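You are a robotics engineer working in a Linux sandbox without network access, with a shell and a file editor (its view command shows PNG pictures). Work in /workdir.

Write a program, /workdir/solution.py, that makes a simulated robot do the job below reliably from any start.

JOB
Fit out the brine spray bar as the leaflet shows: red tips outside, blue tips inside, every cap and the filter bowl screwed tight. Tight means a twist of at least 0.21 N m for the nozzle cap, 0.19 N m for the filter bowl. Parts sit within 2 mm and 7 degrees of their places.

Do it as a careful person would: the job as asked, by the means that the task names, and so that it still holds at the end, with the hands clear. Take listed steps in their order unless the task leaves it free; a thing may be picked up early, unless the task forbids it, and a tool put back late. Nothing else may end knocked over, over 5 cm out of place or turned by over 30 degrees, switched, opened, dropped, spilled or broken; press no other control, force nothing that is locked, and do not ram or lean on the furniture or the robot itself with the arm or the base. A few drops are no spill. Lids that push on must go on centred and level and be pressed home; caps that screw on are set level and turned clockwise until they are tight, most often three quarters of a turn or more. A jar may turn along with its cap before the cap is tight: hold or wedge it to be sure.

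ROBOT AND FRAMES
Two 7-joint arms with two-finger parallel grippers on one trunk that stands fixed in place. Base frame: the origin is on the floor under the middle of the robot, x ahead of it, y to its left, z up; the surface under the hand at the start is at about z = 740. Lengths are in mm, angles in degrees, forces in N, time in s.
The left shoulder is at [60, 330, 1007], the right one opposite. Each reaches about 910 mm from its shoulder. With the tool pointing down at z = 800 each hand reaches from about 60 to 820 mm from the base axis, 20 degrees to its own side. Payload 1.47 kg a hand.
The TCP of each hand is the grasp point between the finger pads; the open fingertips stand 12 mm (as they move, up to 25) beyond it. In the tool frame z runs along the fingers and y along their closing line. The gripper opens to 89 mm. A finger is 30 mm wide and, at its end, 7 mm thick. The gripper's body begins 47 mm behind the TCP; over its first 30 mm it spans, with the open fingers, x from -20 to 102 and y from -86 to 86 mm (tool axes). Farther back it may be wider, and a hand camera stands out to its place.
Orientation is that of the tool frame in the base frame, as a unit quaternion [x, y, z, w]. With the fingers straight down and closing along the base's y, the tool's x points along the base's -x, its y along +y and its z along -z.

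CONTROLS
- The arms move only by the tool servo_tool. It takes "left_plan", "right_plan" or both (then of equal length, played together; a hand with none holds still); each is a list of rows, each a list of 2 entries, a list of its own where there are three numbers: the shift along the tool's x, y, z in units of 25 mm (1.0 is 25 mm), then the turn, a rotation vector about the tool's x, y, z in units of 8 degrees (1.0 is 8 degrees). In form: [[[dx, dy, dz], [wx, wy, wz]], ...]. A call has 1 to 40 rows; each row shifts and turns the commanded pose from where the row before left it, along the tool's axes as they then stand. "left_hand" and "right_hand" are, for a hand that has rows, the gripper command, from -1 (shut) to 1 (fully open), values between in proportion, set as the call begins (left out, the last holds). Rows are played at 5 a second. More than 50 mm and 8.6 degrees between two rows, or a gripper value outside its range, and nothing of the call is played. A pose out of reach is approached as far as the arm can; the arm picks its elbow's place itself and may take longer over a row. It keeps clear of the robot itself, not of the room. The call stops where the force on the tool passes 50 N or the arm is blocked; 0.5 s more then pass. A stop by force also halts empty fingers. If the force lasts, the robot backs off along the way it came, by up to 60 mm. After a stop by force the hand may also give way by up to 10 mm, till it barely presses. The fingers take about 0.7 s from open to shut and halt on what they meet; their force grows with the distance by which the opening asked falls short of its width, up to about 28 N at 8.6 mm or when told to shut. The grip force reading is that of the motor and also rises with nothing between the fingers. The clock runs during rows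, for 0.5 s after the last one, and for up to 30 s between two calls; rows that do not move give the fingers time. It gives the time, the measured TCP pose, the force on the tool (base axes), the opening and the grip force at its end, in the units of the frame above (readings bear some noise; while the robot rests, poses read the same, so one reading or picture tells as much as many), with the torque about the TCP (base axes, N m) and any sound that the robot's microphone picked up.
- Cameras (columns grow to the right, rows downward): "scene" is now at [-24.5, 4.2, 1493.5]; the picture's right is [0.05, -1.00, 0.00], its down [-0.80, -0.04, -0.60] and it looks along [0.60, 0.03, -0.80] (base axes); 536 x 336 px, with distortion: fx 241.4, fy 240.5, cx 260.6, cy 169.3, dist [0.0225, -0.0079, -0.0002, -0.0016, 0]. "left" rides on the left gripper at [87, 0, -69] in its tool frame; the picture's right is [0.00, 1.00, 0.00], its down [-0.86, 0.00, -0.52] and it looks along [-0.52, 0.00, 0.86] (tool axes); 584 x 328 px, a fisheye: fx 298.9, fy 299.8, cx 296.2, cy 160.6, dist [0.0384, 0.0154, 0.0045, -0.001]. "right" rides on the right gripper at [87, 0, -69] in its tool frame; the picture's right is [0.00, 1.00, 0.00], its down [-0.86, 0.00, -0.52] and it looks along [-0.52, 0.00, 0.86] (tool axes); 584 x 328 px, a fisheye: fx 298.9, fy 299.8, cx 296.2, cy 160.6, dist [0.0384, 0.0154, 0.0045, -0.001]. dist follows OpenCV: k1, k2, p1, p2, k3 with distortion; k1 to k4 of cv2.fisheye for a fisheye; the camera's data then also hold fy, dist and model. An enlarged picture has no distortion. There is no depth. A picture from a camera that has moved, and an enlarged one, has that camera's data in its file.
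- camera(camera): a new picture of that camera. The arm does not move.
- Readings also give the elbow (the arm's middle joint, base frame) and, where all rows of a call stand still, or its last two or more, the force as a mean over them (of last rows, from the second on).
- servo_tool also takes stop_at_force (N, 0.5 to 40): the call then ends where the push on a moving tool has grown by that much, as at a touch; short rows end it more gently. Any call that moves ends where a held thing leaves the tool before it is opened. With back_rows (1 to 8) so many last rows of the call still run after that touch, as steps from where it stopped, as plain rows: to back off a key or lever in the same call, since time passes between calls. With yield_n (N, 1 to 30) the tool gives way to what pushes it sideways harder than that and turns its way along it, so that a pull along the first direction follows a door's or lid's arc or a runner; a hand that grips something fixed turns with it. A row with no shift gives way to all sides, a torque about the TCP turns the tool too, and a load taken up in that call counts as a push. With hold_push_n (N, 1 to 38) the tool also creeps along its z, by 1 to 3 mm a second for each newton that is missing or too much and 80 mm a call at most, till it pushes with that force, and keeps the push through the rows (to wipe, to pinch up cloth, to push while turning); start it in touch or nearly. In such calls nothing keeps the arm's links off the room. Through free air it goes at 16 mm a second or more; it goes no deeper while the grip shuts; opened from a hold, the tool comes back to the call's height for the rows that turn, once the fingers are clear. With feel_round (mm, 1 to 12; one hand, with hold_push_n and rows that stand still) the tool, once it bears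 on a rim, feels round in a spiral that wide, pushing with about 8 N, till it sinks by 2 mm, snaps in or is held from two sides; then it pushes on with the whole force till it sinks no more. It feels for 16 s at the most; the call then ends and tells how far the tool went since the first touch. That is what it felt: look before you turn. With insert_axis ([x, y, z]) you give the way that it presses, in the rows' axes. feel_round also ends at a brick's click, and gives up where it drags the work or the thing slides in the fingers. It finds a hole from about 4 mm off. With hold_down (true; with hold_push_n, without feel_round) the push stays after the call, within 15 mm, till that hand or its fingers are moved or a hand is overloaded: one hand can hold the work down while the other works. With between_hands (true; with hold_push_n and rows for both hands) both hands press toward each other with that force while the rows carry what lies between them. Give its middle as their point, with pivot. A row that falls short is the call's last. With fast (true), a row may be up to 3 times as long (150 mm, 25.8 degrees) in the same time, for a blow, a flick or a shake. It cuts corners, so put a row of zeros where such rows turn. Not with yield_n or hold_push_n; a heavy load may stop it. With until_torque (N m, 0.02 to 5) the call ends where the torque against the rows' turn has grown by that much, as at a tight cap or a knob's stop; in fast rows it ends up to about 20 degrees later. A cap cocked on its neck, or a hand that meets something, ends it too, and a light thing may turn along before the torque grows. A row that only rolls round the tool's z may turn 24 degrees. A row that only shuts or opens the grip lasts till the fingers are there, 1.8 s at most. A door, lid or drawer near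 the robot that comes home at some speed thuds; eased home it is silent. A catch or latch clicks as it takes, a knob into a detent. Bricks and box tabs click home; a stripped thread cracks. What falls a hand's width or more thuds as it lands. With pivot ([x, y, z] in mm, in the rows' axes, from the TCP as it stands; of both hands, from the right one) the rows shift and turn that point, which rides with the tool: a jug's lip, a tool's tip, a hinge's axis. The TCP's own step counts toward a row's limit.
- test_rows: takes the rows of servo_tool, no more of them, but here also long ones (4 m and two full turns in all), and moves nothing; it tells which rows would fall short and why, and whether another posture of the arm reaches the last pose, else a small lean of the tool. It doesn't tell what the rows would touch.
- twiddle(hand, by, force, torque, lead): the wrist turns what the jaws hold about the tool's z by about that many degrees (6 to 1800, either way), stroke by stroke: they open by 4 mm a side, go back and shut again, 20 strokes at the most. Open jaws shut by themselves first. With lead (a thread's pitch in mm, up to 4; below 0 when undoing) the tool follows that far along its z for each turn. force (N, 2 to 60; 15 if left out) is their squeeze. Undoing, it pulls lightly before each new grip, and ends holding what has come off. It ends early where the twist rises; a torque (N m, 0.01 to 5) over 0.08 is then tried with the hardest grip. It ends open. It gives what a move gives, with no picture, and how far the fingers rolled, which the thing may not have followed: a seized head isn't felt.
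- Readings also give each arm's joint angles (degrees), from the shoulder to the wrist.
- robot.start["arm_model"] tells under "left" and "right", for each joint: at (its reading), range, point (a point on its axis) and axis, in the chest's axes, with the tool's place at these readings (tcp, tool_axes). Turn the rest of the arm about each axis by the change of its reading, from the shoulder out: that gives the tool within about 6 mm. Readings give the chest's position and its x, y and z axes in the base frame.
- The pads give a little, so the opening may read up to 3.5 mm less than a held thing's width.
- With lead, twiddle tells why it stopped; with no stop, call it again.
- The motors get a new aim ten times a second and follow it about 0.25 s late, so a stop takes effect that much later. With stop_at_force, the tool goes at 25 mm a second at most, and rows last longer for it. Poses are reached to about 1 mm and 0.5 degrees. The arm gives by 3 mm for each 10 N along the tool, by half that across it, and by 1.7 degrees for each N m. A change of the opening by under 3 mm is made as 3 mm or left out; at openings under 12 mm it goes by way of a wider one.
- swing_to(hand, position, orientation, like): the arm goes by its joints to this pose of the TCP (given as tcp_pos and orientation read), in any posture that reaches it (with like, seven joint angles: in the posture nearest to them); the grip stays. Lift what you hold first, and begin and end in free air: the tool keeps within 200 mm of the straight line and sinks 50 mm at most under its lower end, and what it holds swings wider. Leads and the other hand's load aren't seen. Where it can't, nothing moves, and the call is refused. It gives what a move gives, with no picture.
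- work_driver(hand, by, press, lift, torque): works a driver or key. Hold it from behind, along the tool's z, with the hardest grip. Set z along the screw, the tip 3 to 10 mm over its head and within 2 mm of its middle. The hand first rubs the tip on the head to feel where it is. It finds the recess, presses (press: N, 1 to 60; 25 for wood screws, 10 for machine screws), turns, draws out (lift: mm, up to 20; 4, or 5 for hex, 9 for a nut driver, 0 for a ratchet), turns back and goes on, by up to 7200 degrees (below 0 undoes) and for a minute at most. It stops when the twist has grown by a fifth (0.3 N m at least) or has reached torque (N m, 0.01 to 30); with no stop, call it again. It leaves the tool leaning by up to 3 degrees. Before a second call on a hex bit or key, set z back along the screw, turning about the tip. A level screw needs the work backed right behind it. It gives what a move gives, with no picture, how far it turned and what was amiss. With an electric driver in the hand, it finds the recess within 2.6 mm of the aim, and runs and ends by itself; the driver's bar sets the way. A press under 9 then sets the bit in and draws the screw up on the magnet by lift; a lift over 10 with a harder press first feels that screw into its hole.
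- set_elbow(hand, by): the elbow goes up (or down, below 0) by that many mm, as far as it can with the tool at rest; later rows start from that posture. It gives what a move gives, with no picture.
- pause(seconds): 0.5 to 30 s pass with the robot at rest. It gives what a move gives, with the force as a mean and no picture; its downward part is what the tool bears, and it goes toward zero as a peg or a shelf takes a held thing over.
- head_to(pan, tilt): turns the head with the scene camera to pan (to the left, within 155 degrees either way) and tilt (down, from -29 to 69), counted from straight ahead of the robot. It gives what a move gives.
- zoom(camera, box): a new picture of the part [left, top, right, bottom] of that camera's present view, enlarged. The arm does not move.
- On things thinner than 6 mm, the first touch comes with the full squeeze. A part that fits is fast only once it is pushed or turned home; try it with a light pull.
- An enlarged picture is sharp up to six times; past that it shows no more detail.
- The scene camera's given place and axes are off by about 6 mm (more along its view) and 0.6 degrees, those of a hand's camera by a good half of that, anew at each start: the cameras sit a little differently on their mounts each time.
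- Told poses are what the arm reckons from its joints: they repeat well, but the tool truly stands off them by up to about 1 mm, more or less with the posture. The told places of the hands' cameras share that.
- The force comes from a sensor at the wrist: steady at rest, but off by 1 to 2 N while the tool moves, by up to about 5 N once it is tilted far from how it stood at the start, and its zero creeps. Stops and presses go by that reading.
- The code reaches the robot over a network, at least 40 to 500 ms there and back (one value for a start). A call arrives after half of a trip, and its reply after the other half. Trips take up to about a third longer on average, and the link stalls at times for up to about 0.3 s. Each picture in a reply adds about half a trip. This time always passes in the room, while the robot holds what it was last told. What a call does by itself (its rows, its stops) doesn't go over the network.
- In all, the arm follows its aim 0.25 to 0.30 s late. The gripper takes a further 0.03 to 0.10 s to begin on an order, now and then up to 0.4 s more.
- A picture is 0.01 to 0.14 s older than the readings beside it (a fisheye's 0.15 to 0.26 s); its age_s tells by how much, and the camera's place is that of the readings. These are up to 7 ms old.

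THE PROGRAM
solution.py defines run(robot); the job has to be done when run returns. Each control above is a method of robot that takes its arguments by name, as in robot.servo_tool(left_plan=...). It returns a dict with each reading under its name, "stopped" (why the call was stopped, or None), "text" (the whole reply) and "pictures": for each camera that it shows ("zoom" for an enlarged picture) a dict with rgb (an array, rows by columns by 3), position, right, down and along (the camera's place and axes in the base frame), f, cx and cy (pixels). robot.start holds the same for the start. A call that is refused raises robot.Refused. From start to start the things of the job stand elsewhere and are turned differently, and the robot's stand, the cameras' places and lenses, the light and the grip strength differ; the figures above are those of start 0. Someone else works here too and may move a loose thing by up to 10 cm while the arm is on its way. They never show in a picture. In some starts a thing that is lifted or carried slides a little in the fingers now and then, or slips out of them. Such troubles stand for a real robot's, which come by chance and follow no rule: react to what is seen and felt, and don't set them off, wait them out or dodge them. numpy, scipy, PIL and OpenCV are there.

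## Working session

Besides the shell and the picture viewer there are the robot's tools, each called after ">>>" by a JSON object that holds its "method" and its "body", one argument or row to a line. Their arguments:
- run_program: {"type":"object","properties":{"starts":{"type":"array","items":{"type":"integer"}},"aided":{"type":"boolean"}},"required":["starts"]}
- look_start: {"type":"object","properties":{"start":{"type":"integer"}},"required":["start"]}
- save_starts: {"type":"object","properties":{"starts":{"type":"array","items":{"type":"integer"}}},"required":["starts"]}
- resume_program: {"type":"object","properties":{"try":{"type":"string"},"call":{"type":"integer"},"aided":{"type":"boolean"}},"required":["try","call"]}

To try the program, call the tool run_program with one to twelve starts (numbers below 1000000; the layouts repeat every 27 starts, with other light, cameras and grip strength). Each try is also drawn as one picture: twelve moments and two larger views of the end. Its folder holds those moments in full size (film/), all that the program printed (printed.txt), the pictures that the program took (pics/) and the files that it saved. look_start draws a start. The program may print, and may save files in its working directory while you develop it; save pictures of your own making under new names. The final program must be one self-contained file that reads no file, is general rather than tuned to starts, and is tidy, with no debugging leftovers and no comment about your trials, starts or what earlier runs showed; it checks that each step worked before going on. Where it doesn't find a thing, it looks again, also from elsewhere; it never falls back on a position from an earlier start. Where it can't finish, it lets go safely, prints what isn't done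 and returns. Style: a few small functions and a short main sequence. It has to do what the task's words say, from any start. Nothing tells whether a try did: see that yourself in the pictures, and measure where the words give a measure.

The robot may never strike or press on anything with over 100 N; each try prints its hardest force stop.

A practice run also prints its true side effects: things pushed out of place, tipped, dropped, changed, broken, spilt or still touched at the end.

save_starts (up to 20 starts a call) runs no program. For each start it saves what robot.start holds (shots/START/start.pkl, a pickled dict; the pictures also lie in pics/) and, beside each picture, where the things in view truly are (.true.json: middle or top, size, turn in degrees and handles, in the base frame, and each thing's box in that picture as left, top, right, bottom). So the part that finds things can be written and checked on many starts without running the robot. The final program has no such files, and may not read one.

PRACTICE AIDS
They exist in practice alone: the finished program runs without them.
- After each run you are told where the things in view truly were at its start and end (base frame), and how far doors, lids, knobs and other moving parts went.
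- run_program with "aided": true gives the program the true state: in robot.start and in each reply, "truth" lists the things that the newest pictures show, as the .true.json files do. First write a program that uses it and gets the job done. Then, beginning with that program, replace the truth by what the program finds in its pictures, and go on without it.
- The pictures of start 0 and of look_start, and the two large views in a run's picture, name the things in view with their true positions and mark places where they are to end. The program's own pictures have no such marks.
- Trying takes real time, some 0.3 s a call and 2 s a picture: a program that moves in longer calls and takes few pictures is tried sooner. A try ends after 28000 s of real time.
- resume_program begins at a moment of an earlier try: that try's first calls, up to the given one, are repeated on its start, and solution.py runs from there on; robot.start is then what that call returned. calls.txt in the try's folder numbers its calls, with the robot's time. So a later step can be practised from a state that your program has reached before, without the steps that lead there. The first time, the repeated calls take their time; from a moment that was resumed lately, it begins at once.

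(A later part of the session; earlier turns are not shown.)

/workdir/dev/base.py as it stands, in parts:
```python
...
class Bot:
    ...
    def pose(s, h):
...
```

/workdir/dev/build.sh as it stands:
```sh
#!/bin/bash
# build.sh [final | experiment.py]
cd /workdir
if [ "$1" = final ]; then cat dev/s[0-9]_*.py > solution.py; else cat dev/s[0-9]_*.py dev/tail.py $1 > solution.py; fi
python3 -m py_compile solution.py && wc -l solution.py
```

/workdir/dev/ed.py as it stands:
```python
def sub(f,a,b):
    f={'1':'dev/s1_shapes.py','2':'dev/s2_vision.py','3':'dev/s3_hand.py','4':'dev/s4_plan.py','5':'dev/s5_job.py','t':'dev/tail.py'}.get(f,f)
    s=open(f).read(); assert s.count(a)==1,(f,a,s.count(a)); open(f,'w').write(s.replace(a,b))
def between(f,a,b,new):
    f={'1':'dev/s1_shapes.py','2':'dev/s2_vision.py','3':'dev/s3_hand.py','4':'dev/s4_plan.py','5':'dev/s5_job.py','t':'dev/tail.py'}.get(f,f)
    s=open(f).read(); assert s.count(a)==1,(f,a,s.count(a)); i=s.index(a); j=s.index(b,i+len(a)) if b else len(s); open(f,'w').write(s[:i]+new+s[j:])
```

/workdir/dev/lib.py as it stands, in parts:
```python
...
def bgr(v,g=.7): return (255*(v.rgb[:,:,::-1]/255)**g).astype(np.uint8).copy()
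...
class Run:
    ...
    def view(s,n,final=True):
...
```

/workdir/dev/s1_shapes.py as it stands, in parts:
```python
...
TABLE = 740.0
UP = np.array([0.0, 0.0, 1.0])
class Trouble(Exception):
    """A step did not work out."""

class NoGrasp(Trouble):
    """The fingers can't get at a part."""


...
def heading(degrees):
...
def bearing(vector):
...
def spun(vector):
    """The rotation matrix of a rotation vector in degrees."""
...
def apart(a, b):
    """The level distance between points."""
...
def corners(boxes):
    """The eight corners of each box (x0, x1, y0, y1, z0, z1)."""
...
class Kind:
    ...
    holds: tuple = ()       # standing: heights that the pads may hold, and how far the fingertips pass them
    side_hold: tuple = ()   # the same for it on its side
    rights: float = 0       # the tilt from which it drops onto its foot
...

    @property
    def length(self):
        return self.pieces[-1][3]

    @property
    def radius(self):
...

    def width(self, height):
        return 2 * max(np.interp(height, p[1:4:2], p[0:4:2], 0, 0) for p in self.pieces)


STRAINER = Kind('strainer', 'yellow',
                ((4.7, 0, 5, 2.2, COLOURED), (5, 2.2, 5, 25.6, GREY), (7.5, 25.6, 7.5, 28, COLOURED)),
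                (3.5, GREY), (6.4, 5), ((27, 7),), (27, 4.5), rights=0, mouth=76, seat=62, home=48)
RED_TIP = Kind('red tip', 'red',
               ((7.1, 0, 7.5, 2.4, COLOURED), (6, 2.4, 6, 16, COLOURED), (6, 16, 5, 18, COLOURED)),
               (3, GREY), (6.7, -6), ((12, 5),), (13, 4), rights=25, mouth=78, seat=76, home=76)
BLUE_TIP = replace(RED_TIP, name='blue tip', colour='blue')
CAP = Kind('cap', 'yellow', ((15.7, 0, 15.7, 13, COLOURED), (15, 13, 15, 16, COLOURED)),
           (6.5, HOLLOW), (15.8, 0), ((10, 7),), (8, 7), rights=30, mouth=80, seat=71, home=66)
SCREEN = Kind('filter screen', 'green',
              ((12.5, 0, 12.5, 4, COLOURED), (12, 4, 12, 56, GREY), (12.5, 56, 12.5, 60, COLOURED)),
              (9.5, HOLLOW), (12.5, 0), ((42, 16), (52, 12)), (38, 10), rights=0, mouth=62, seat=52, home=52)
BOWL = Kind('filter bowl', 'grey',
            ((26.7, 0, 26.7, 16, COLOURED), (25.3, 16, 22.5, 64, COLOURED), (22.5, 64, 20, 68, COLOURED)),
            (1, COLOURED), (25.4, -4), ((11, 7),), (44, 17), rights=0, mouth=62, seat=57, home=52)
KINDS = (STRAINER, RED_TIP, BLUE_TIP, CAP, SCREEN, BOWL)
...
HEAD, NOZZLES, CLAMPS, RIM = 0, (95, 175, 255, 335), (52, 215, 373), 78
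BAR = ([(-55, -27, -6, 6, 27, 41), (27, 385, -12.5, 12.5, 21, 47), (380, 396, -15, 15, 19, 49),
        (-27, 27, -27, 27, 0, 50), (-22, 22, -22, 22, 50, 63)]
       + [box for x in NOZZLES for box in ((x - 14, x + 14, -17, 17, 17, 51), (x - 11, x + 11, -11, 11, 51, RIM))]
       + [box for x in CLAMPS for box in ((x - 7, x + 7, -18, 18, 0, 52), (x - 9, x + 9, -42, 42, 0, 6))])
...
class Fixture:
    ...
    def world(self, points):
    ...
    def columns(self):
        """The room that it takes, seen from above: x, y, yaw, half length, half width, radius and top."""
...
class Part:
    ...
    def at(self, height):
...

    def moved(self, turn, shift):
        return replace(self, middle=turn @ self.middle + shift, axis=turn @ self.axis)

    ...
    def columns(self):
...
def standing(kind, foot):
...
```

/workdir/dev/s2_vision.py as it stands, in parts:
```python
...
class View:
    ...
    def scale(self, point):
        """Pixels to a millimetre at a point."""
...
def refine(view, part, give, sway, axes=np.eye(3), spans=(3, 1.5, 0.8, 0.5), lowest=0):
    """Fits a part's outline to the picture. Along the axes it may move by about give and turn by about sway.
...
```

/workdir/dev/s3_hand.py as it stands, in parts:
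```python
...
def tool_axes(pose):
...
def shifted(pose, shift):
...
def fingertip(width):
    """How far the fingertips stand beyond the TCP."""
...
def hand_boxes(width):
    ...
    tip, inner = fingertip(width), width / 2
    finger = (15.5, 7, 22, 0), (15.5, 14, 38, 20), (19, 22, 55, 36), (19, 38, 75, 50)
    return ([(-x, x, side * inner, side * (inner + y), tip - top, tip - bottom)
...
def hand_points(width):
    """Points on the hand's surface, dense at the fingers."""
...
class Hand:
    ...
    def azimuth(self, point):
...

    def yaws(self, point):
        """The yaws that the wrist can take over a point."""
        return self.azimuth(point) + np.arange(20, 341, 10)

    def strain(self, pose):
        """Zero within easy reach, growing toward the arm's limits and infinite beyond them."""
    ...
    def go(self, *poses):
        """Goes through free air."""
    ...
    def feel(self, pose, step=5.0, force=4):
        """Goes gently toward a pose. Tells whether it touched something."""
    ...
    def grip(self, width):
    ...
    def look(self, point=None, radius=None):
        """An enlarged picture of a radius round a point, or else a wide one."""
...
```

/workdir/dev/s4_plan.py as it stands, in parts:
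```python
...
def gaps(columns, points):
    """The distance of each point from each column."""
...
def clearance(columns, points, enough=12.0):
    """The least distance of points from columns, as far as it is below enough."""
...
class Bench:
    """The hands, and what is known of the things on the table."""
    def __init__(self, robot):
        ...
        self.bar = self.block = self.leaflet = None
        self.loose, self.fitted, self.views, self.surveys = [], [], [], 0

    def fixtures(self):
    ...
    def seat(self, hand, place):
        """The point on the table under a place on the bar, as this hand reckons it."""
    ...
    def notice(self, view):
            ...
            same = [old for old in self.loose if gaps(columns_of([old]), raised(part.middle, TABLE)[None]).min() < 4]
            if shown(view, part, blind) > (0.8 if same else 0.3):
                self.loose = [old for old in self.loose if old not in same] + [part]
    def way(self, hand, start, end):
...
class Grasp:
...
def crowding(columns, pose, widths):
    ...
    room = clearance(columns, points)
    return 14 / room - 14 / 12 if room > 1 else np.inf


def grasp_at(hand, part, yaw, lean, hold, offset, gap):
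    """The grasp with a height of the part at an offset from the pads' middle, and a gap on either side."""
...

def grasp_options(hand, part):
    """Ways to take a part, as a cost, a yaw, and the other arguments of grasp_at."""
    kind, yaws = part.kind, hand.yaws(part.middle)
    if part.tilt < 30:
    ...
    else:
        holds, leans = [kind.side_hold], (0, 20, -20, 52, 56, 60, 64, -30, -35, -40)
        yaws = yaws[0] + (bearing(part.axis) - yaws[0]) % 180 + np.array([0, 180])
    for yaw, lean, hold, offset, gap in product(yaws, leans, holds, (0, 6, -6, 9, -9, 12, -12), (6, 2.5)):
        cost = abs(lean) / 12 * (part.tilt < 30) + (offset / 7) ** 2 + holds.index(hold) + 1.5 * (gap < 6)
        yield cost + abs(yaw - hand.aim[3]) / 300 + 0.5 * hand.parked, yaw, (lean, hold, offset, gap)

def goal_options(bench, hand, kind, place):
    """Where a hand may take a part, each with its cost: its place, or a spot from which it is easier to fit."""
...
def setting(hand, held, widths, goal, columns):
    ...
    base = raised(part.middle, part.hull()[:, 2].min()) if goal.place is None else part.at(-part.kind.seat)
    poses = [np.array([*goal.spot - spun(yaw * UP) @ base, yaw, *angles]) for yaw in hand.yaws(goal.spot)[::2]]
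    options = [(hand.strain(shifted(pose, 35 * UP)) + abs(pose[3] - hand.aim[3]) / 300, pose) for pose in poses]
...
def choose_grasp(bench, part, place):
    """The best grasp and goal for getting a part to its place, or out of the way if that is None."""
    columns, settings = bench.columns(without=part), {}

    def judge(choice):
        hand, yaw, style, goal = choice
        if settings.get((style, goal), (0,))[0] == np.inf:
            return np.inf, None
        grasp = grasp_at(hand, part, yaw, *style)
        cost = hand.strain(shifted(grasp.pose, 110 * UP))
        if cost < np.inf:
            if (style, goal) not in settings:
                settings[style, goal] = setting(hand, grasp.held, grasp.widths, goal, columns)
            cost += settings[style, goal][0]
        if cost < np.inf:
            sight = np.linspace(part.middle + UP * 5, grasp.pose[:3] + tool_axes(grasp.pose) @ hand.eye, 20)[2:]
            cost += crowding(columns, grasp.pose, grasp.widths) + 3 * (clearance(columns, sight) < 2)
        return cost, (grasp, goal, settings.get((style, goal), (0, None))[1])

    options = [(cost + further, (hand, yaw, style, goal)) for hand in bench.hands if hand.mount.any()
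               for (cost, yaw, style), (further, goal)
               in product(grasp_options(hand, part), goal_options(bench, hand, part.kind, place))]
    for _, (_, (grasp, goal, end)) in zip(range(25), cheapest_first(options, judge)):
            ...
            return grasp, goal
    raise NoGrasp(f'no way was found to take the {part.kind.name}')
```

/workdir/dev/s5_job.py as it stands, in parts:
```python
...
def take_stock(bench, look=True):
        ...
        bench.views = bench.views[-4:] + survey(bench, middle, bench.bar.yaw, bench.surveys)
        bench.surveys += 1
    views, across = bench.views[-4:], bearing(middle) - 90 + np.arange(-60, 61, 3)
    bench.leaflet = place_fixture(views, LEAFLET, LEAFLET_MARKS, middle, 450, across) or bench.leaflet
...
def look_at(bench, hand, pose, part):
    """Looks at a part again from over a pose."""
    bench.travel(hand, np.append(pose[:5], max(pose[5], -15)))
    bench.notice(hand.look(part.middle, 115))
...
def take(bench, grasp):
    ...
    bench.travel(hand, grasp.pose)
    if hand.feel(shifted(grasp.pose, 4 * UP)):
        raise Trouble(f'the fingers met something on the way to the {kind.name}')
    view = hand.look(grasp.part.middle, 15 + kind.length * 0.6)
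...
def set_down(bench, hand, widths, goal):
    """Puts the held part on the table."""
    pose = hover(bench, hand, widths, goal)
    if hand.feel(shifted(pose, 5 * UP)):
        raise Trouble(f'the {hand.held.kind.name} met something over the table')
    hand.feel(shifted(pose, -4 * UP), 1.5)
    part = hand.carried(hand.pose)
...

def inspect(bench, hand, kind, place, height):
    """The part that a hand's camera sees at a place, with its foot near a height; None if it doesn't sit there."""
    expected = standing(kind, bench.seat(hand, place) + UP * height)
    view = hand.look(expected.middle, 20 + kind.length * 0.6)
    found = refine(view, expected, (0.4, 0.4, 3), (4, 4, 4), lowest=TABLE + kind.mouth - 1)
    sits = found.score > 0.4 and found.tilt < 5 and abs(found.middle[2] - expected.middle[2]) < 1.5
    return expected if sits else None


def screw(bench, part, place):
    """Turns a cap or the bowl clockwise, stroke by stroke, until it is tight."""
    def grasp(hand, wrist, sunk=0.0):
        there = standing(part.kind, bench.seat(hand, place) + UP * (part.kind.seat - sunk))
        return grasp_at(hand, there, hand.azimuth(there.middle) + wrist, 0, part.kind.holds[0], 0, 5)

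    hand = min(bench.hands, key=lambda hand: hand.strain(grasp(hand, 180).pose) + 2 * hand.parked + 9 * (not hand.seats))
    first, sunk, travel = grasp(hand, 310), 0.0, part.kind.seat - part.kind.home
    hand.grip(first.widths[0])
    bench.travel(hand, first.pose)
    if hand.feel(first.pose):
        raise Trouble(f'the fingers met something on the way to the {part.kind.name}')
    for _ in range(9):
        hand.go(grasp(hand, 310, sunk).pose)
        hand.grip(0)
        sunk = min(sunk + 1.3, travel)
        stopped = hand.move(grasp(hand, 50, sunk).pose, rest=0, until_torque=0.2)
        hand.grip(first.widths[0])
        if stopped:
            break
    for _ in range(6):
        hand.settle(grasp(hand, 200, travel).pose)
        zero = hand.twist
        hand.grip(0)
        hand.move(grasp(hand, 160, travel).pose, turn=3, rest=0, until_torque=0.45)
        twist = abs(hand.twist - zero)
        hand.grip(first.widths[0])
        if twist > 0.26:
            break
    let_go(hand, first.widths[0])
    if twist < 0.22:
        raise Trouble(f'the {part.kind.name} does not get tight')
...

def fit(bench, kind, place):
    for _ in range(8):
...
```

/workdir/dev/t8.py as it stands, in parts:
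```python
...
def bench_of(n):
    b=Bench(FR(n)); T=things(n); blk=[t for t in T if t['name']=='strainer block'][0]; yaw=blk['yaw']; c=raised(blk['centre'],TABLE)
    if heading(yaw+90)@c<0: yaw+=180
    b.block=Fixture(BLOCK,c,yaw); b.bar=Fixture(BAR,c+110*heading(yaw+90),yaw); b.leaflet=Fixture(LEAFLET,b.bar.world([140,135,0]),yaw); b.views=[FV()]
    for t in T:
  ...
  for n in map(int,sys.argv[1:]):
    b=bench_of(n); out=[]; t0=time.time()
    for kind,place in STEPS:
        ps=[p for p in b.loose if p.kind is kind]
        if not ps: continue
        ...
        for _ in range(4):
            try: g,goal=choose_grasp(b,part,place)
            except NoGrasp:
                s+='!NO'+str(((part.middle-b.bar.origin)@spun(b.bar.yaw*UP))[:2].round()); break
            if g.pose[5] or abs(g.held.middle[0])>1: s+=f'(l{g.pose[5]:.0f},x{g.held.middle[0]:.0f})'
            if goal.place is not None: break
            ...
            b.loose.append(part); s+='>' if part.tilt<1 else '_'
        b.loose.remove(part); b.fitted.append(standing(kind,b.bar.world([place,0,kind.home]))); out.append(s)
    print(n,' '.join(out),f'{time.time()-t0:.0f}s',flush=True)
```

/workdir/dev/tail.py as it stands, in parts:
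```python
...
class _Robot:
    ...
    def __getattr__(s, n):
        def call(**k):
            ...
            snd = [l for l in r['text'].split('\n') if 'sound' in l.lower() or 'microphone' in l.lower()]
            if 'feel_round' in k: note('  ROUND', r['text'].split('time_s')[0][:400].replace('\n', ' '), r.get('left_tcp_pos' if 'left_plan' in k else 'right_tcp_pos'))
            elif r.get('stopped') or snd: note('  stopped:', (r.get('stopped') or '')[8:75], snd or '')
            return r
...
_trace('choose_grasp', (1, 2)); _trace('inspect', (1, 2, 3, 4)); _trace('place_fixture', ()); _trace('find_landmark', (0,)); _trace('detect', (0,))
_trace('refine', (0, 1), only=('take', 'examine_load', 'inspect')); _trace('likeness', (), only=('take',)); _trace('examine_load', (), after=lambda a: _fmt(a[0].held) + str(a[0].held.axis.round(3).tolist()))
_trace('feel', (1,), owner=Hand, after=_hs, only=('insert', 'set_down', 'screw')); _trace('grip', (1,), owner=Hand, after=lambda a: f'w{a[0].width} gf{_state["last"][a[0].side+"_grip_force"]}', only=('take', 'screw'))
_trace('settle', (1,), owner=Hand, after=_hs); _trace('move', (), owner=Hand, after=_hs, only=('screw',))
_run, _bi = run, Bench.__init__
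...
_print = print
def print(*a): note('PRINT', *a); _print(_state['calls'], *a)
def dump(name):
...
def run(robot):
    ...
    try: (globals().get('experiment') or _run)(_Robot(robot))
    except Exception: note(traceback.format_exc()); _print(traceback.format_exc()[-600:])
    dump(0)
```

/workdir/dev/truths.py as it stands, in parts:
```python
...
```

```bash
cd /workdir && python3 - <<'E'
import sys; sys.path.insert(0,'dev')
from ed import *
between('4',"    def judge(choice):","    options = [(cost + further",'''    def judge(choice):
        hand, yaw, style, goal = choice
        key = style, goal, part.tilt > 30 and heading(yaw) @ part.axis > 0
        if settings.get(key, (0,))[0] == np.inf:
            return np.inf, None
        grasp = grasp_at(hand, part, yaw, *style)
        cost = hand.strain(shifted(grasp.pose, 110 * UP))
        if cost < np.inf:
            if key not in settings:
                settings[key] = setting(hand, grasp.held, grasp.widths, goal, columns)
            cost += settings[key][0]
        if cost < np.inf:
            sight = np.linspace(part.middle + UP * 5, grasp.pose[:3] + tool_axes(grasp.pose) @ hand.eye, 20)[2:]
            cost += crowding(columns, grasp.pose, grasp.widths) + 3 * (clearance(columns, sight) < 2)
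        return cost, (grasp, goal, settings.get(key, (0, None))[1])

''')
sub('dev/t8.py',"T=things(n); blk=","T=things(n)+[dict(name='strainer block',centre=[0,0,0],yaw=0)]; blk=")
sub('dev/t8.py',"    b=bench_of(n); out","    b=bench_of(n)\n    if not b.block.origin[0]: print(n,'no block'); continue\n    out")
E
python3 - <<'E'
import sys; sys.path.insert(0,'dev')
from t8 import *
b=bench_of(0); part=[p for p in b.loose if abs(p.middle[0]-580)<1][0]; cols=b.columns(without=part); h=b.hands[1]; res=[]
for cost,yaw,style in grasp_options(h,part):
    g=grasp_at(h,part,yaw,*style); pts=np.vstack([hand_points(w) for w in g.widths])@tool_axes(g.pose).T+g.pose[:3]
    G=gaps(cols,pts[pts[:,2]<900]); i,j=np.unravel_index(G.argmin(),G.shape)
    res.append((G.min(),round(yaw),style,j,((pts[pts[:,2]<900][i]-b.bar.origin)@spun(b.bar.yaw*UP)).round(),h.strain(shifted(g.pose,110*UP))))
for r in sorted(res,key=lambda r:-r[0])[:8]: print(r)
print(h.yaws(part.middle).round())
E
```

```text
(np.float64(0.3774914892516481), 181, (30, (27, 7), 12, 2.5), np.int64(7), array([161., -16.,  26.]), 0.0)
(np.float64(0.3774914892516481), 361, (-30, (27, 7), -12, 2.5), np.int64(7), array([161., -16.,  26.]), np.float64(0.37610117550879824))
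(np.float64(0.3763884283897756), 181, (22, (27, 7), 12, 2.5), np.int64(7), array([161., -16.,  26.]), 0.0)
(np.float64(0.3763884283897756), 361, (-22, (27, 7), -12, 2.5), np.int64(7), array([161., -16.,  26.]), np.float64(0.48699607247795124))
(np.float64(0.36499007339887335), 181, (12, (27, 7), 12, 2.5), np.int64(7), array([161., -17.,  29.]), 0.0)
(np.float64(0.36499007339887335), 361, (-12, (27, 7), -12, 2.5), np.int64(7), array([161., -17.,  29.]), np.float64(0.5823881668889764))
(np.float64(0.03731349492249514), 171, (12, (27, 7), 12, 2.5), np.int64(1), array([128., -13.,  21.]), 0.0)
(np.float64(0.03731349492249514), 351, (-12, (27, 7), -12, 2.5), np.int64(1), array([128., -13.,  21.]), np.float64(0.22855544327843139))
[ 51.  61.  71.  81.  91. 101. 111. 121. 131. 141. 151. 161. 171. 181. 191. 201. 211. 221. 231. 241. 251. 261. 271. 281. 291. 301. 311. 321. 331. 341. 351. 361. 371.]
```

```bash
cd /workdir && python3 - <<'E'
import sys; sys.path.insert(0,'dev')
from ed import *
sub('3',"finger = (15.5, 7, 22, 0), (15.5, 14, 38, 20)","finger = (15, 7, 22, 0), (15, 14, 38, 20)")
sub('4',"if room > 1 else np.inf","if room > 0.4 else np.inf")
sub('3',"        return self.azimuth(point) + np.arange(20, 341, 10)","        return along + np.round(self.azimuth(point) - along, -1) + np.arange(20, 341, 10)")
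sub('3','''    def yaws(self, point):
        """The yaws that the wrist can take over a point."""''','''    def yaws(self, point, along):
        """The yaws that the wrist can take over a point, in steps from a direction."""''')
sub('4',"def grasp_options(hand, part):","def grasp_options(hand, part, along):")
sub('4',"hand.yaws(part.middle)","hand.yaws(part.middle, along)")
sub('4',"grasp_options(hand, part), goal","grasp_options(hand, part, bench.bar.yaw), goal")
sub('4',"hand.yaws(goal.spot)[::2]","hand.yaws(goal.spot, 0)[::2]")
E
(timeout 560 python3 dev/t8.py 0 1 2 3 4 5 6 7 8 9 > /tmp/a.txt 2>&1 & timeout 560 python3 dev/t8.py 10 11 12 13 14 15 16 17 18 19 > /tmp/b.txt 2>&1; wait); cat /tmp/a.txt /tmp/b.txt
```

```text
0 st st st st!NO[143. -20.] re re bl bl ca ca ca ca fi(l12,x-2) fi(l64,x5) 45s
1 st st st st re re bl bl ca ca(l0,x9) ca ca fi(l0,x-9) fi(l-30,x0)> 16s
2 st st st st re re bl(l0,x6) bl ca ca(l-12,x6) ca ca fi fi(l-30,x-9)> 15s
3 st st st st re re bl bl ca ca ca ca fi(l0,x-6) fi(l56,x6) 15s
4 st st st st re re bl(l0,x-6) bl(l0,x-12) ca ca ca ca(l22,x-10) fi fi(l64,x5) 26s
5 st st st(l12,x3) st re re bl bl ca ca ca(l0,x6) ca fi fi!NO[-48.  43.] 13s
6 st st(l12,x3) st st re(l12,x-1) re bl ca(l12,x-6) ca ca ca fi(l22,x-4) fi(l56,x0) 12s
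7 st st st(l0,x6) st re re bl(l0,x-12) bl ca ca ca ca fi fi(l56,x6) 13s
8 st st(l30,x6)> st st re(l12,x-1) re bl(l12,x-1) bl ca(l-12,x6) ca(l12,x-6) ca ca fi fi(l56,x6) 17s
9 st st st st re re bl(l0,x-12) bl ca ca(l-12,x6) ca(l12,x-6) ca fi fi(l-30,x8)_(l-35,x8)_(l56,x6) 11s
10 st st st st re re bl bl(l0,x-6) ca(l12,x-6) ca ca ca fi fi(l20,x10)_(l56,x0) 19s
11 st st st st re re bl bl ca ca ca ca fi fi(l56,x0) 13s
12 no block
13 st st!NO[-29. 182.] st st re re bl bl ca ca ca(l0,x-12) ca fi(l0,x-12) fi(l60,x6) 35s
14 st st st re re bl(l0,x-6) bl ca ca(l12,x-6) ca ca(l12,x-6) fi fi(l60,x6) 13s
15 st st st st re re bl bl ca ca ca ca fi fi!NO[-39.  74.] 14s
16 st st(l-12,x-3) st(l22,x-17) st re re bl(l-12,x1) bl ca ca(l-12,x6) ca!NO[367. 140.] ca fi(l0,x6) fi(l0,x-22)_(l60,x6) 26s
17 st st st(l0,x12) st re re bl bl ca ca ca(l0,x-12) ca fi fi(l56,x6) 18s
18 st st st st re re bl bl ca ca ca ca fi(l0,x-9) fi(l56,x6) 14s
19 st(l0,x6) st(l0,x-6) st st re re bl(l0,x-6) bl ca ca ca ca fi fi(l60,x6) 14s
```

```bash
cd /workdir && cat > dev/t9.py <<'E'
import sys; sys.path.insert(0,'dev')
from t8 import *
def why(b,part,top=4):
  cols=b.columns(without=part); things_=[c for t in b.fixtures()+b.fitted+b.loose if t is not part for c in [t]*len(list(t.columns()))]
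  for h in b.hands:
    res=[]
    for cost,yaw,style in grasp_options(h,part,b.bar.yaw):
        g=grasp_at(h,part,yaw,*style); pts=np.vstack([hand_points(w) for w in g.widths])@tool_axes(g.pose).T+g.pose[:3]; st=h.strain(shifted(g.pose,110*UP))
        if st==np.inf or pts[:,2].min()<TABLE+.9: continue
        G=gaps(cols,pts); i,j=np.unravel_index(G.argmin(),G.shape)
        res.append((round(float(G.min()),1),round(yaw),style,int(j),getattr(getattr(things_[j],'kind',0),'name',''),((pts[i]-b.bar.origin)@spun(b.bar.yaw*UP)).round().tolist(),round(float(st),1)))
    for r in sorted(res,key=lambda r:-r[0])[:top]: print(h.side,r)
if __name__=='__main__':
    b=bench_of(0); why(b,[p for p in b.loose if abs(p.middle[0]-580)<1][0],2)
    for n in (5,15):
        b=bench_of(n); p=[p for p in b.loose if p.kind is BOWL][0]; print(n,p.axis@spun(b.bar.yaw*UP)); why(b,p,3)
E
python3 dev/t9.py
```

```text
left (0.4, -10, (-12, (27, 7), -12, 2.5), 1, '', [128.0, -13.0, 21.0], 0.8)
left (0.4, 170, (12, (27, 7), 12, 2.5), 1, '', [128.0, -13.0, 21.0], 0.0)
right (0.4, 170, (12, (27, 7), 12, 2.5), 1, '', [128.0, -13.0, 21.0], 0.0)
right (0.4, 350, (-12, (27, 7), -12, 2.5), 1, '', [128.0, -13.0, 21.0], 0.2)
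5 [-0.8  -0.6  -0.07]
left (0.0, 127, (0, (44, 17), 0, 6), 0, '', [-48.0, 2.0, 33.0], 0.0)
left (0.0, 127, (0, (44, 17), 0, 2.5), 0, '', [-50.0, 5.0, 31.0], 0.0)
left (0.0, 127, (0, (44, 17), 6, 6), 0, '', [-53.0, -2.0, 33.0], 0.0)
15 [ 0.29  0.95 -0.07]
left (8.5, 163, (20, (44, 17), 0, 6), 23, '', [-32.0, 165.0, 110.0], 0.0)
left (8.5, 163, (20, (44, 17), 0, 2.5), 23, '', [-32.0, 165.0, 110.0], 0.0)
left (6.4, 163, (20, (44, 17), 6, 2.5), 4, '', [7.0, 27.0, 64.0], 0.0)
right (0.0, 163, (52, (44, 17), 0, 6), 3, '', [3.0, 25.0, 35.0], 1.2)
right (0.0, 163, (52, (44, 17), 0, 2.5), 3, '', [-16.0, 16.0, 46.0], 1.2)
right (0.0, 163, (52, (44, 17), -6, 6), 4, '', [-12.0, 17.0, 52.0], 1.3)
```

View /workdir/runs/018_start5/film.png

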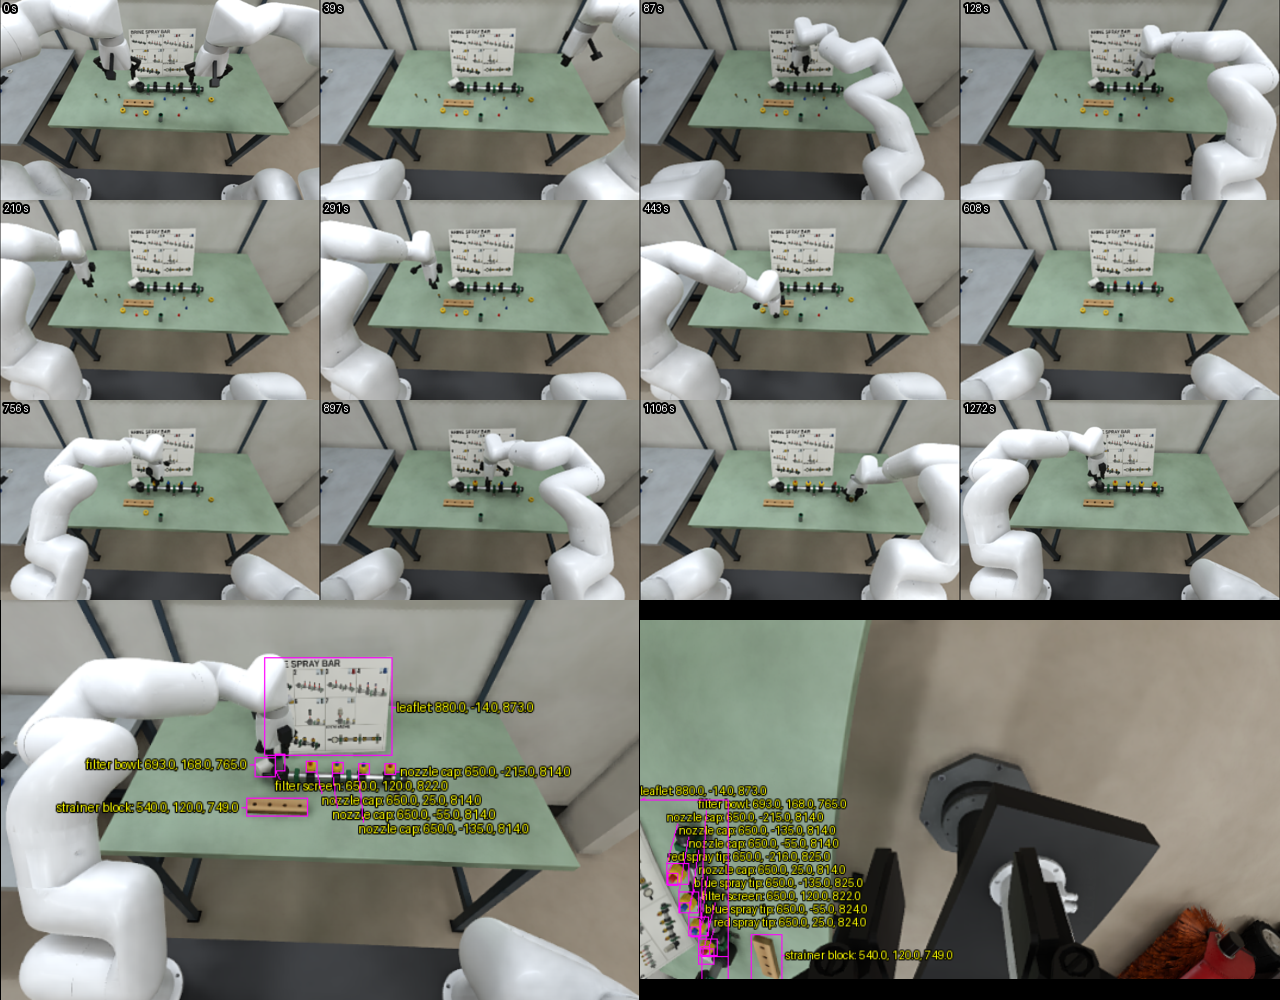

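```bash
cd /workdir && python3 - <<'E'
import sys; sys.path.insert(0,'dev')
from t9 import *
b=bench_of(0); part=[p for p in b.loose if abs(p.middle[0]-580)<1][0]; cols=b.columns(without=part); h=b.hands[1]
for lean in (0,12,22,30):
  for off in (12,13.5):
    for hold in ((27,7),(27,4)):
        g=grasp_at(h,part,180,lean,hold,off,2.5); pts=np.vstack([hand_points(w) for w in g.widths])@tool_axes(g.pose).T+g.pose[:3]
        G=gaps(cols,pts); i,j=np.unravel_index(G.argmin(),G.shape); print(lean,off,hold,G.min().round(1),j,((pts[i]-b.bar.origin)@spun(b.bar.yaw*UP)).round(1))
E
rm -f v/a.png; python3 - <<'E'
import sys; sys.path.insert(0,'dev')
from t5 import *
r=Run('018_start0'); ims=[]; bar=r.last['bar']
for n in sorted(r.vs):
    v=r.view(n); p=bar.world([155,-10,30]); u=v.project(p)
    if v.scale(p)>1.9 and (u>60).all() and (u<np.array(v.value.shape[::-1])-60).all():
        im=bgr(v,.55); k=400/(110*v.scale(p)); M=np.array([[k,0,200-k*u[0]],[0,k,200-k*u[1]]]); im=cv2.warpAffine(im,M,(400,400),flags=cv2.INTER_CUBIC)
        for c in bar.world(corners(BAR[7:8])):
            for q in v.project(c)@M[:,:2].T+M[:,2]: cv2.circle(im,tuple(np.rint(q).astype(int)),2,(0,0,255),-1)
        ims.append(im)
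print(len(ims)); montage(ims[:6],3,1.0,'v/a.png')
E
```

```text
0 12 (27, 7) 0.1 7 [163.  -17.1  49. ]
0 12 (27, 4) 0.1 7 [163.  -17.1  47.5]
0 13.5 (27, 7) 1.6 7 [163.  -18.6  49. ]
0 13.5 (27, 4) 1.6 7 [163.  -18.6  47.5]
12 12 (27, 7) 0.3 7 [160.7 -16.7  25.1]
12 12 (27, 4) 0.3 7 [160.7 -16.4  23.7]
12 13.5 (27, 7) 0.4 7 [160.7 -17.2  20.4]
12 13.5 (27, 4) 0.9 7 [160.7 -17.8  23.4]
22 12 (27, 7) 0.3 7 [160.7 -16.4  25.7]
22 12 (27, 4) 0.3 7 [160.7 -15.9  24.4]
22 13.5 (27, 7) 0.3 7 [160.7 -16.1  21. ]
22 13.5 (27, 4) 0.4 7 [160.7 -17.2  23.8]
30 12 (27, 7) 0.3 7 [160.7 -14.   22.4]
30 12 (27, 4) 0.3 7 [160.7 -15.5  25. ]
30 13.5 (27, 7) 0.3 7 [160.7 -15.3  21.7]
30 13.5 (27, 4) 0.3 7 [160.7 -16.8  24.3]
9
```

View /workdir/v/a.png

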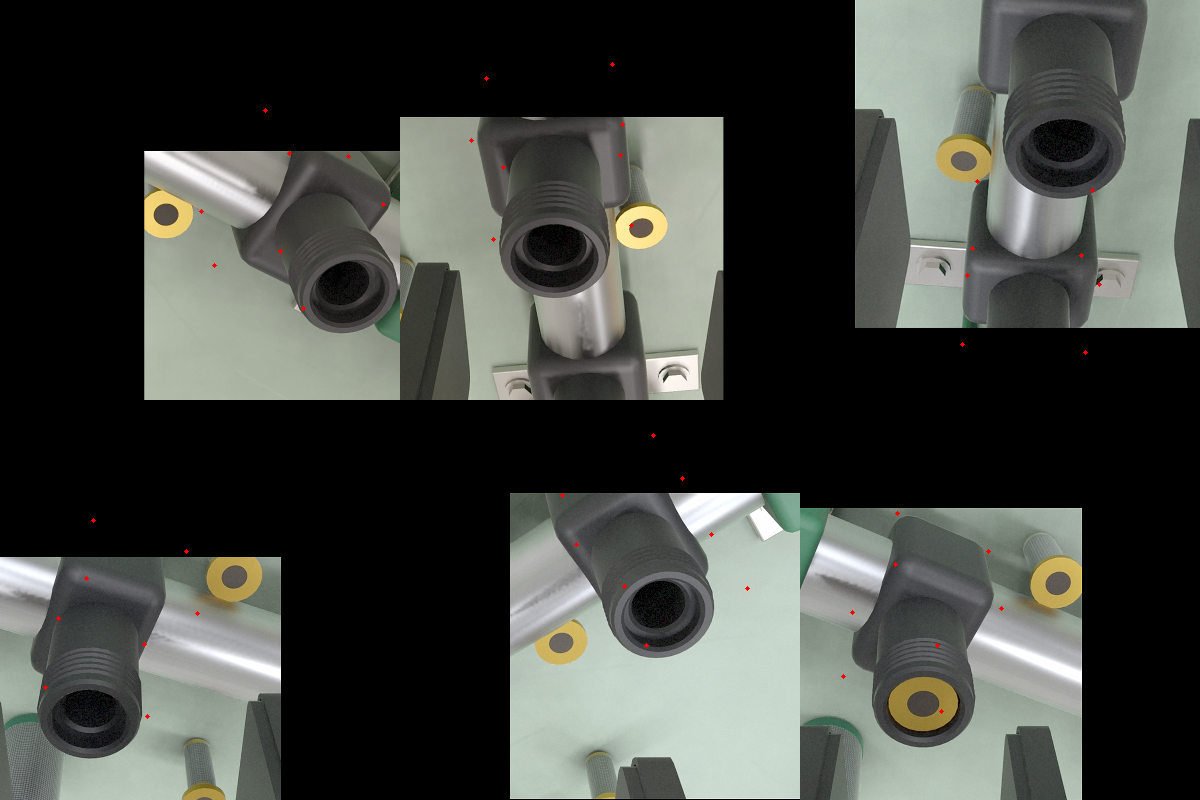

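```bash
cd /workdir && python3 - <<'E'
import sys; sys.path.insert(0,'dev')
from ed import *
sub('1',"(x - 14, x + 14, -17, 17, 17, 51)","(x - 13, x + 13, -17, 17, 17, 51)")
sub('1',"side_hold: tuple = ()   # the same for it on its side","side_holds: tuple = ()  # the same for it on its side")
sub('1',"((27, 7),), (27, 4.5),","((27, 7),), ((27, 4.5),),")
sub('1',"((12, 5),), (13, 4),","((12, 5),), ((13, 4),),")
sub('1',"((10, 7),), (8, 7),","((10, 7),), ((8, 7),),")
sub('1',"((42, 16), (52, 12)), (38, 10),","((42, 16), (52, 12)), ((38, 10), (20, 10)),")
sub('1',"((11, 7),), (44, 17),","((11, 7),), ((44, 17), (28, 14), (9, 10)),")
sub('4',"holds, leans = [kind.side_hold],","holds, leans = kind.side_holds,")
sub('4',"(0, 6, -6, 9, -9, 12, -12), (6, 2.5)):","(0, 6, -6, 9, -9, 12, -12, 13.5, -13.5), (6, 2.5)):")
sub('4',"(offset / 7) ** 2 +","abs(offset / 7) ** 3 +")
sub('4',"            if shown(view, part, blind) > (0.8 if same else 0.3):",
 "            near = any(apart(part.middle, hand.shoulder) < 850 for hand in self.hands)\n            if near and shown(view, part, blind) > (0.8 if same else 0.3):")
sub('5',"np.append(pose[:5], max(pose[5], -15))","np.append(pose[:5], np.clip(pose[5], -15, 25))")
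sub('5',"""    pose = hover(bench, hand, widths, goal)
    if hand.feel(shifted(pose, 5 * UP)):
""","""    pose = hover(bench, hand, widths, goal)
    bench.notice(hand.look(goal.spot, 115))
    if gaps(bench.columns(), goal.spot[None]).min() < 22 or hand.feel(shifted(pose, 5 * UP)):
""")
sub('5',"raise Trouble(f'the {hand.held.kind.name} met something over the table')","raise Trouble(f'something is in the way of the {hand.held.kind.name}')")
between('5',"def inspect(",None,'''def inspect(bench, hand, kind, place, height):
    """Checks that a part sits in its place, with its foot at a height. One that is askew counts as loose again."""
    expected = standing(kind, bench.seat(hand, place) + UP * height)
    view, lowest = hand.look(expected.middle, 20 + kind.length * 0.6), TABLE + kind.mouth - 1
    found = refine(view, expected, (0.4, 0.4, 3), (4, 4, 4), lowest=lowest)
    if found.score > 0.5 and found.tilt < 5.5 and abs(found.middle[2] - expected.middle[2]) < 1.5:
        return
    found = refine(view, expected, (2, 2, 4), (12, 12, 12), spans=(8, 4, 2, 1, 0.5, 0.5), lowest=lowest)
    if found.score > 0.5:
        bench.loose.append(found)
    raise Trouble(f'the {kind.name} does not sit in its place')


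def screw(bench, kind, place):
    """Turns a cap or the bowl clockwise, stroke by stroke, until it is tight. Gives the hand that did it."""
    def grasp(hand, wrist, height=kind.seat):
        part = standing(kind, bench.seat(hand, place) + UP * max(height, kind.home))
        return grasp_at(hand, part, hand.azimuth(part.middle) + wrist, 0, kind.holds[0], 0, 5)

    def stroke(start, end, **options):
        hand.go(start.pose)
        zero = hand.twist
        hand.grip(0)
        stopped = hand.move(end.pose, rest=0, **options)
        twist = hand.twist - zero
        hand.grip(start.widths[0])
        return stopped, twist

    hand = min(bench.hands, key=lambda hand: hand.strain(grasp(hand, 180).pose) + 2 * hand.parked + 9 * (not hand.seats))
    first, twists = grasp(hand, 310), [0]
    hand.grip(first.widths[0])
    bench.travel(hand, first.pose)
    if hand.feel(first.pose):
        raise Trouble(f'the fingers met something on the way to the {kind.name}')
    for height in kind.seat - 1.3 * np.arange(9):
        if stroke(grasp(hand, 310, height), grasp(hand, 50, height - 1.3), until_torque=0.2)[0]:
            slow = grasp(hand, 200, height - 1.3), grasp(hand, 160, height - 1.3)
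            twists += [stroke(*slow, turn=3, until_torque=0.4)[1] for _ in range(2)]
            if max(twists) > 0.27 or sum(twist > 0.22 for twist in twists) > 2:
                break
    let_go(hand, first.widths[0])
    if max(twists) < 0.22:
        raise Trouble(f'the {kind.name} does not get tight')
    return hand


def empty_hands(bench):
    for hand in bench.hands:
        if hand.held:
            widths = round(hand.width) + 12, round(hand.width)
            options = [(cost + setting(hand, hand.held, widths, goal, bench.columns())[0], goal)
                       for cost, goal in goal_options(bench, hand, hand.held.kind, None)]
            set_down(bench, hand, widths, min(options, key=lambda option: option[0])[1])


# ---------------------------------------------------------------- the job

# The bowl is stood up on the table (no place) before the screen is fitted, which would be in the way of that.
STEPS = ([(STRAINER, x) for x in NOZZLES] + [(RED_TIP, x) for x in NOZZLES[::3]] + [(BLUE_TIP, x) for x in NOZZLES[1:3]]
         + [(CAP, x) for x in NOZZLES] + [(BOWL, None), (SCREEN, HEAD), (BOWL, HEAD)])


def choose_move(bench, parts, place):
    """The grasp and goal for the first of some parts that can be taken, or else for a neighbour that is in the way."""
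    neighbours = [other for other in bench.loose if any(0 < apart(other.middle, part.middle) < 70 for part in parts)]
    for part, target in [(part, place) for part in parts] + [(other, None) for other in neighbours]:
        move = choose_grasp(bench, part, target)
        if move:
            return move
    raise Trouble(f'no way was found to take the {parts[0].kind.name}')


def advance(bench, kind, place):
    """Takes a part of a kind one move nearer to its place. Tells whether it is there."""
    parts = sorted((part for part in bench.loose if part.kind is kind),
                   key=lambda part: (not part.aloft, part.score < 0.6, part.middle @ heading(bench.bar.yaw)))
    if not parts:
        raise Trouble(f'no {kind.name} was found')
    if place is None and parts[0].tilt < 1:
        return True
    grasp, goal = choose_move(bench, parts, place)
    if not grasp.part.aloft:
        grasp.hand.grip(grasp.widths[0] + 20)
        part = look_at(bench, grasp.hand, grasp.pose, grasp.part)
        grasp, goal = choose_move(bench, [part], place if part.kind is kind else None)
    take(bench, grasp)
    if goal.place is None:
        return set_down(bench, grasp.hand, grasp.widths, goal)
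    insert(bench, grasp.hand, grasp.widths, goal)
    inspect(bench, grasp.hand, kind, place, kind.home if kind is STRAINER else kind.seat)
    return True


def persist(bench, step, *arguments):
    """Repeats a step until it tells of success, clearing up and looking round after each trouble."""
    troubles = 0
    for _ in range(14):
        try:
            empty_hands(bench)
            if troubles > bench.troubles:
                take_stock(bench)
            if step(bench, *arguments):
                return
        except Trouble as trouble:
            print(f'Trying again: {trouble}.')
            troubles += 1
    raise Trouble('a step keeps failing')


def fit(bench, kind, place):
    for _ in range(14):
        try:
            empty_hands(bench)
            if bench.stale:
                take_stock(bench)
            if advance(bench, kind, place):
                break
        except Trouble as trouble:
            print(f'Trying again: {trouble}.')
            bench.stale = True
    else:
        raise Trouble(f'the {kind.name} could not be fitted')
    if place is not None:
        if kind in (CAP, BOWL):
            inspect(bench, screw(bench, kind, place), kind, place, kind.home)
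        bench.fitted.append(standing(kind, bench.bar.world([place, 0, kind.home])))


def run(robot):
    bench = Bench(robot)
    get_ready(bench)
    for kind, place in STEPS:
        fit(bench, kind, place)
    for hand in bench.hands:
        bench.park(hand)
''')
between('5',"def persist(","def fit(","")
sub('5',"        bench.surveys += 1\n","        bench.surveys, bench.stale = bench.surveys + 1, False\n")
sub('4',"self.loose, self.fitted, self.views, self.surveys = [], [], [], 0","self.loose, self.fitted, self.views, self.surveys, self.stale = [], [], [], 0, False")
sub('4',"    raise NoGrasp(f'no way was found to take the {part.kind.name}')\n","")
sub('4','''or out of the way if that is None."""''','''or onto a free spot; None if there is none."""''')
between('1',"class NoGrasp","# -----","")
sub('1',"    def moved(self","    @property\n    def aloft(self):\n        return self.middle[2] > TABLE + 45\n\n    def moved(self")
sub('dev/t8.py',"""            try: g,goal=choose_grasp(b,part,place)
            except NoGrasp:""","""            if place is None and part.tilt<1: break
            try: g,goal=choose_grasp(b,part,place)
            except TypeError:""")
sub('dev/t8.py',"        b.loose.remove(part); b.fitted.append(standing(kind,b.bar.world([place,0,kind.home]))); out.append(s)","        out.append(s)\n        if place is not None: b.loose.remove(part); b.fitted.append(standing(kind,b.bar.world([place,0,kind.home])))")
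sub('dev/t8.py',"[140,135,0]","[140,135+60*(n in (13,16)),0]")
sub('t',"only=('take', 'screw'))","only=('take',))")
sub('t',"_trace('move', (), owner=Hand, after=_hs, only=('screw',))","_trace('move', (), owner=Hand, after=_hs, only=('stroke',))")
sub('t',"r['text'].split('time_s')[0][:400].replace('\\n', ' ')","' '.join(l for l in r['text'].split('\\n') if not l.startswith(('left', 'right', 'time', 'chest', 'head')))[:300]")
E
(timeout 560 python3 dev/t8.py 0 1 2 3 4 5 6 7 8 9 > /tmp/a.txt 2>&1 & timeout 560 python3 dev/t8.py 10 11 13 14 15 16 17 18 19 > /tmp/b.txt 2>&1; wait); cat /tmp/a.txt /tmp/b.txt | sed 's/st st st st/4st/; s/re re bl bl/4ti/; s/ca ca ca ca/4ca/'; dev/build.sh
```

```text
0 4st(l0,x-14) 4ti 4ca fi(l-30,x-9)> fi(l12,x-2) fi 33s
1 4st 4ti ca ca(l0,x6) ca ca fi(l-30,x5)> fi(l0,x-6) fi 11s
2 4st re re bl(l0,x6) bl ca ca(l-12,x6) ca ca fi(l-30,x-9)> fi(l0,x-6) fi 10s
3 4st re re bl(l0,x6) bl 4ca fi(l-30,x-9)> fi(l0,x-6) fi 10s
4 4st re re bl(l0,x-6) bl(l0,x-9) 4ca(l12,x-6) fi(l64,x5)> fi fi 17s
5 st st st(l12,x3) st 4ti ca ca ca(l0,x6) ca fi!NO[-48.  43.] fi fi!NO[-48.  43.] 19s
6 st st(l12,x3) st st(l0,x6) re(l12,x-1) re bl ca(l12,x-6) ca ca ca fi(l52,x7)> fi(l22,x-4) fi 12s
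7 st st st(l0,x6) st re re bl(l0,x-9) bl 4ca fi(l-35,x-9)> fi fi 13s
8 st st(l30,x6)> st st re(l12,x-1) re bl(l12,x-1) bl ca(l-12,x6) ca(l12,x-6) ca ca fi(l-30,x-9)> fi fi 16s
9 4st re re bl(l12,x5) bl ca ca(l-12,x6) ca(l12,x-6) ca fi(l-30,x8)_(l-35,x8)_(l52,x7)> fi fi 12s
10 4st 4ti(l0,x-6) ca(l12,x-6) ca ca ca fi(l20,x10)_(l-30,x-9)> fi fi 17s
11 4st 4ti 4ca fi(l52,x7)> fi fi 10s
13 st st(l22,x7)> st st 4ti ca ca ca(l0,x-12) ca fi(l52,x7)> fi(l0,x-9) fi 32s
14 st st st re re bl(l0,x-6) bl ca ca(l12,x-6) ca ca(l12,x-6) fi(l-35,x-9)> fi fi 9s
15 4st 4ti 4ca fi(l20,x-9)_(l-35,x-9)> fi fi 10s
16 st st(l-12,x-3) st(l12,x-3) st re(l0,x-6) re bl(l-12,x1) bl ca ca(l-12,x6) ca(l30,x-10) ca fi(l0,x-19)_(l-30,x-9)> fi(l0,x6) fi 16s
17 st st st(l0,x12) st 4ti ca ca ca(l0,x-12) ca fi(l52,x7)> fi fi 22s
18 4st 4ti 4ca fi(l52,x7)> fi(l0,x-6) fi 13s
19 st(l0,x6) st(l0,x-6) st st re re bl(l0,x-6) bl 4ca fi(l52,x7)> fi fi 14s
1297 solution.py
```

```bash
cd /workdir && python3 - <<'E'
import sys; sys.path.insert(0,'dev')
from ed import *
sub('1',"((44, 17), (28, 14), (9, 10))","((44, 17), (34, 5), (9, 10))")
sub('1',"((38, 10), (20, 10))","((38, 10), (20, 4))")
sub('1',"""    def width(self, height):
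        return 2 * max(np.interp(height, p[1:4:2], p[0:4:2], 0, 0) for p in self.pieces)""",
"""    def width(self, height, span=0):
        \"\"\"The greatest width within a span of a height.\"\"\"
        heights = height + np.arange(-span, span + 1)
        return 2 * max(np.interp(heights, p[1:4:2], p[0:4:2], 0, 0).max() for p in self.pieces)""")
between('4',"def grasp_at(","def goal_options(",'''def grasp_at(hand, part, yaw, slant, hold, offset, gap):
    """The grasp with a height of the part at an offset from the pads' middle, and a gap on either side."""
    widths = round(part.kind.width(hold[0], 17 + int(abs(offset))) + 2 * gap), round(part.kind.width(hold[0]))
    pose = np.array([0, 0, 0, yaw, *slant], float)
    axes = tool_axes(pose)
    pose[:3] = part.at(hold[0]) - axes @ [offset, 0, fingertip(widths[1]) - hold[1]]
    return Grasp(hand, part, pose, widths, part.moved(axes.T, -pose[:3] @ axes))


def grasp_options(hand, part, along):
    """Ways to take a part, as a cost, a yaw, and the other arguments of grasp_at. A slant is a roll and a lean."""
    kind, yaws = part.kind, hand.yaws(part.middle, along)
    if part.tilt < 30:
        holds, slants = kind.holds, product([0], (0, 12, -12, 22, -22, 30, -30))
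    elif part.tilt > 150:
        holds, slants = [(min(h, kind.length - h), depth) for h, depth in kind.holds], product([0], (0, 56, 62, -28, -34))
    else:
        holds, slants = kind.side_holds, product((0, 18, -18, 30, -30), (0, 20, -20, 52, 56, 60, 64, -30, -35, -40))
        yaws = yaws[0] + (bearing(part.axis) - yaws[0]) % 180 + np.array([0, 180])
    for yaw, slant, hold, offset, gap in product(yaws, slants, holds, (0, 6, -6, 9, -9, 12, -12, 13.5, -13.5), (6, 2.5)):
        cost = abs(slant[0]) / 4 + abs(slant[1]) / 12 * (part.tilt < 30) + abs(offset / 7) ** 3 + 2 * holds.index(hold)
        yield cost + 1.5 * (gap < 6) + abs(yaw - hand.aim[3]) / 300 + 0.5 * hand.parked, yaw, (slant, hold, offset, gap)


''')
sub('5',"wrist, 0, kind.holds[0], 0, 5)","wrist, (0, 0), kind.holds[0], 0, 5)")
sub('5',"np.append(pose[:5], np.clip(pose[5], -15, 25))","np.append(pose[:4], [0, np.clip(pose[5], -15, 25)])")
sub('dev/t8.py',"if g.pose[5] or abs(g.held.middle[0])>1: s+=f'(l","if g.pose[4:].any() or abs(g.held.middle[0])>1: s+=f'(r{g.pose[4]:.0f}l")
E
(timeout 560 python3 dev/t8.py 5 9 10 > /tmp/a.txt 2>&1 & timeout 560 python3 dev/t8.py 15 16 2 > /tmp/b.txt 2>&1; wait); cat /tmp/a.txt /tmp/b.txt | sed 's/st st st st/4st/; s/re re bl bl/4ti/; s/ca ca ca ca/4ca/'; dev/build.sh
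```

```text
5 st st st(r0l12,x3) st 4ti ca ca ca(r0l0,x6) ca fi(r-18l-30,x6)> fi fi 18s
9 4st re re bl(r0l12,x5) bl ca ca(r0l-12,x6) ca(r0l12,x-6) ca fi(r0l-30,x8)_(r18l-30,x-0)> fi fi 15s
10 4st 4ti(r0l0,x-6) ca(r0l12,x-6) ca ca ca fi(r0l20,x10)_(r0l-30,x-9)> fi fi 26s
15 4st 4ti 4ca fi(r0l20,x-9)_(r0l-35,x-9)> fi fi 12s
16 st st(r0l-12,x-3) st(r0l12,x-3) st re(r0l0,x-6) re bl(r0l-12,x1) bl ca ca(r0l-12,x6) ca(r0l30,x-10) ca fi(r0l0,x-19)_(r0l-30,x-9)> fi(r0l0,x6) fi 20s
2 4st re re bl(r0l0,x6) bl ca ca(r0l-12,x6) ca ca fi(r0l-30,x-9)> fi(r0l0,x-6) fi 11s
1299 solution.py
```

```bash
cd /workdir && python3 - <<'E'
import sys; sys.path.insert(0,'dev')
from ed import *
sub('5',"""    if hand.feel(shifted(grasp.pose, 4 * UP)):
""","""    along_fingers = spun(grasp.pose[4] * heading(grasp.pose[3])) @ UP
    if any(hand.feel(shifted(grasp.pose, height * along_fingers)) for height in (40, 4)):
""")
sub('t',"def print(*a): note('PRINT', *a); _print(_state['calls'], *a)","def print(*a): note('PRINT', *a); _print(_state['calls'], str(a[0])[13:70])")
sub('t',"_print(traceback.format_exc()[-600:])","_print(traceback.format_exc()[-130:])")
E
dev/build.sh
```

```text
1300 solution.py
```

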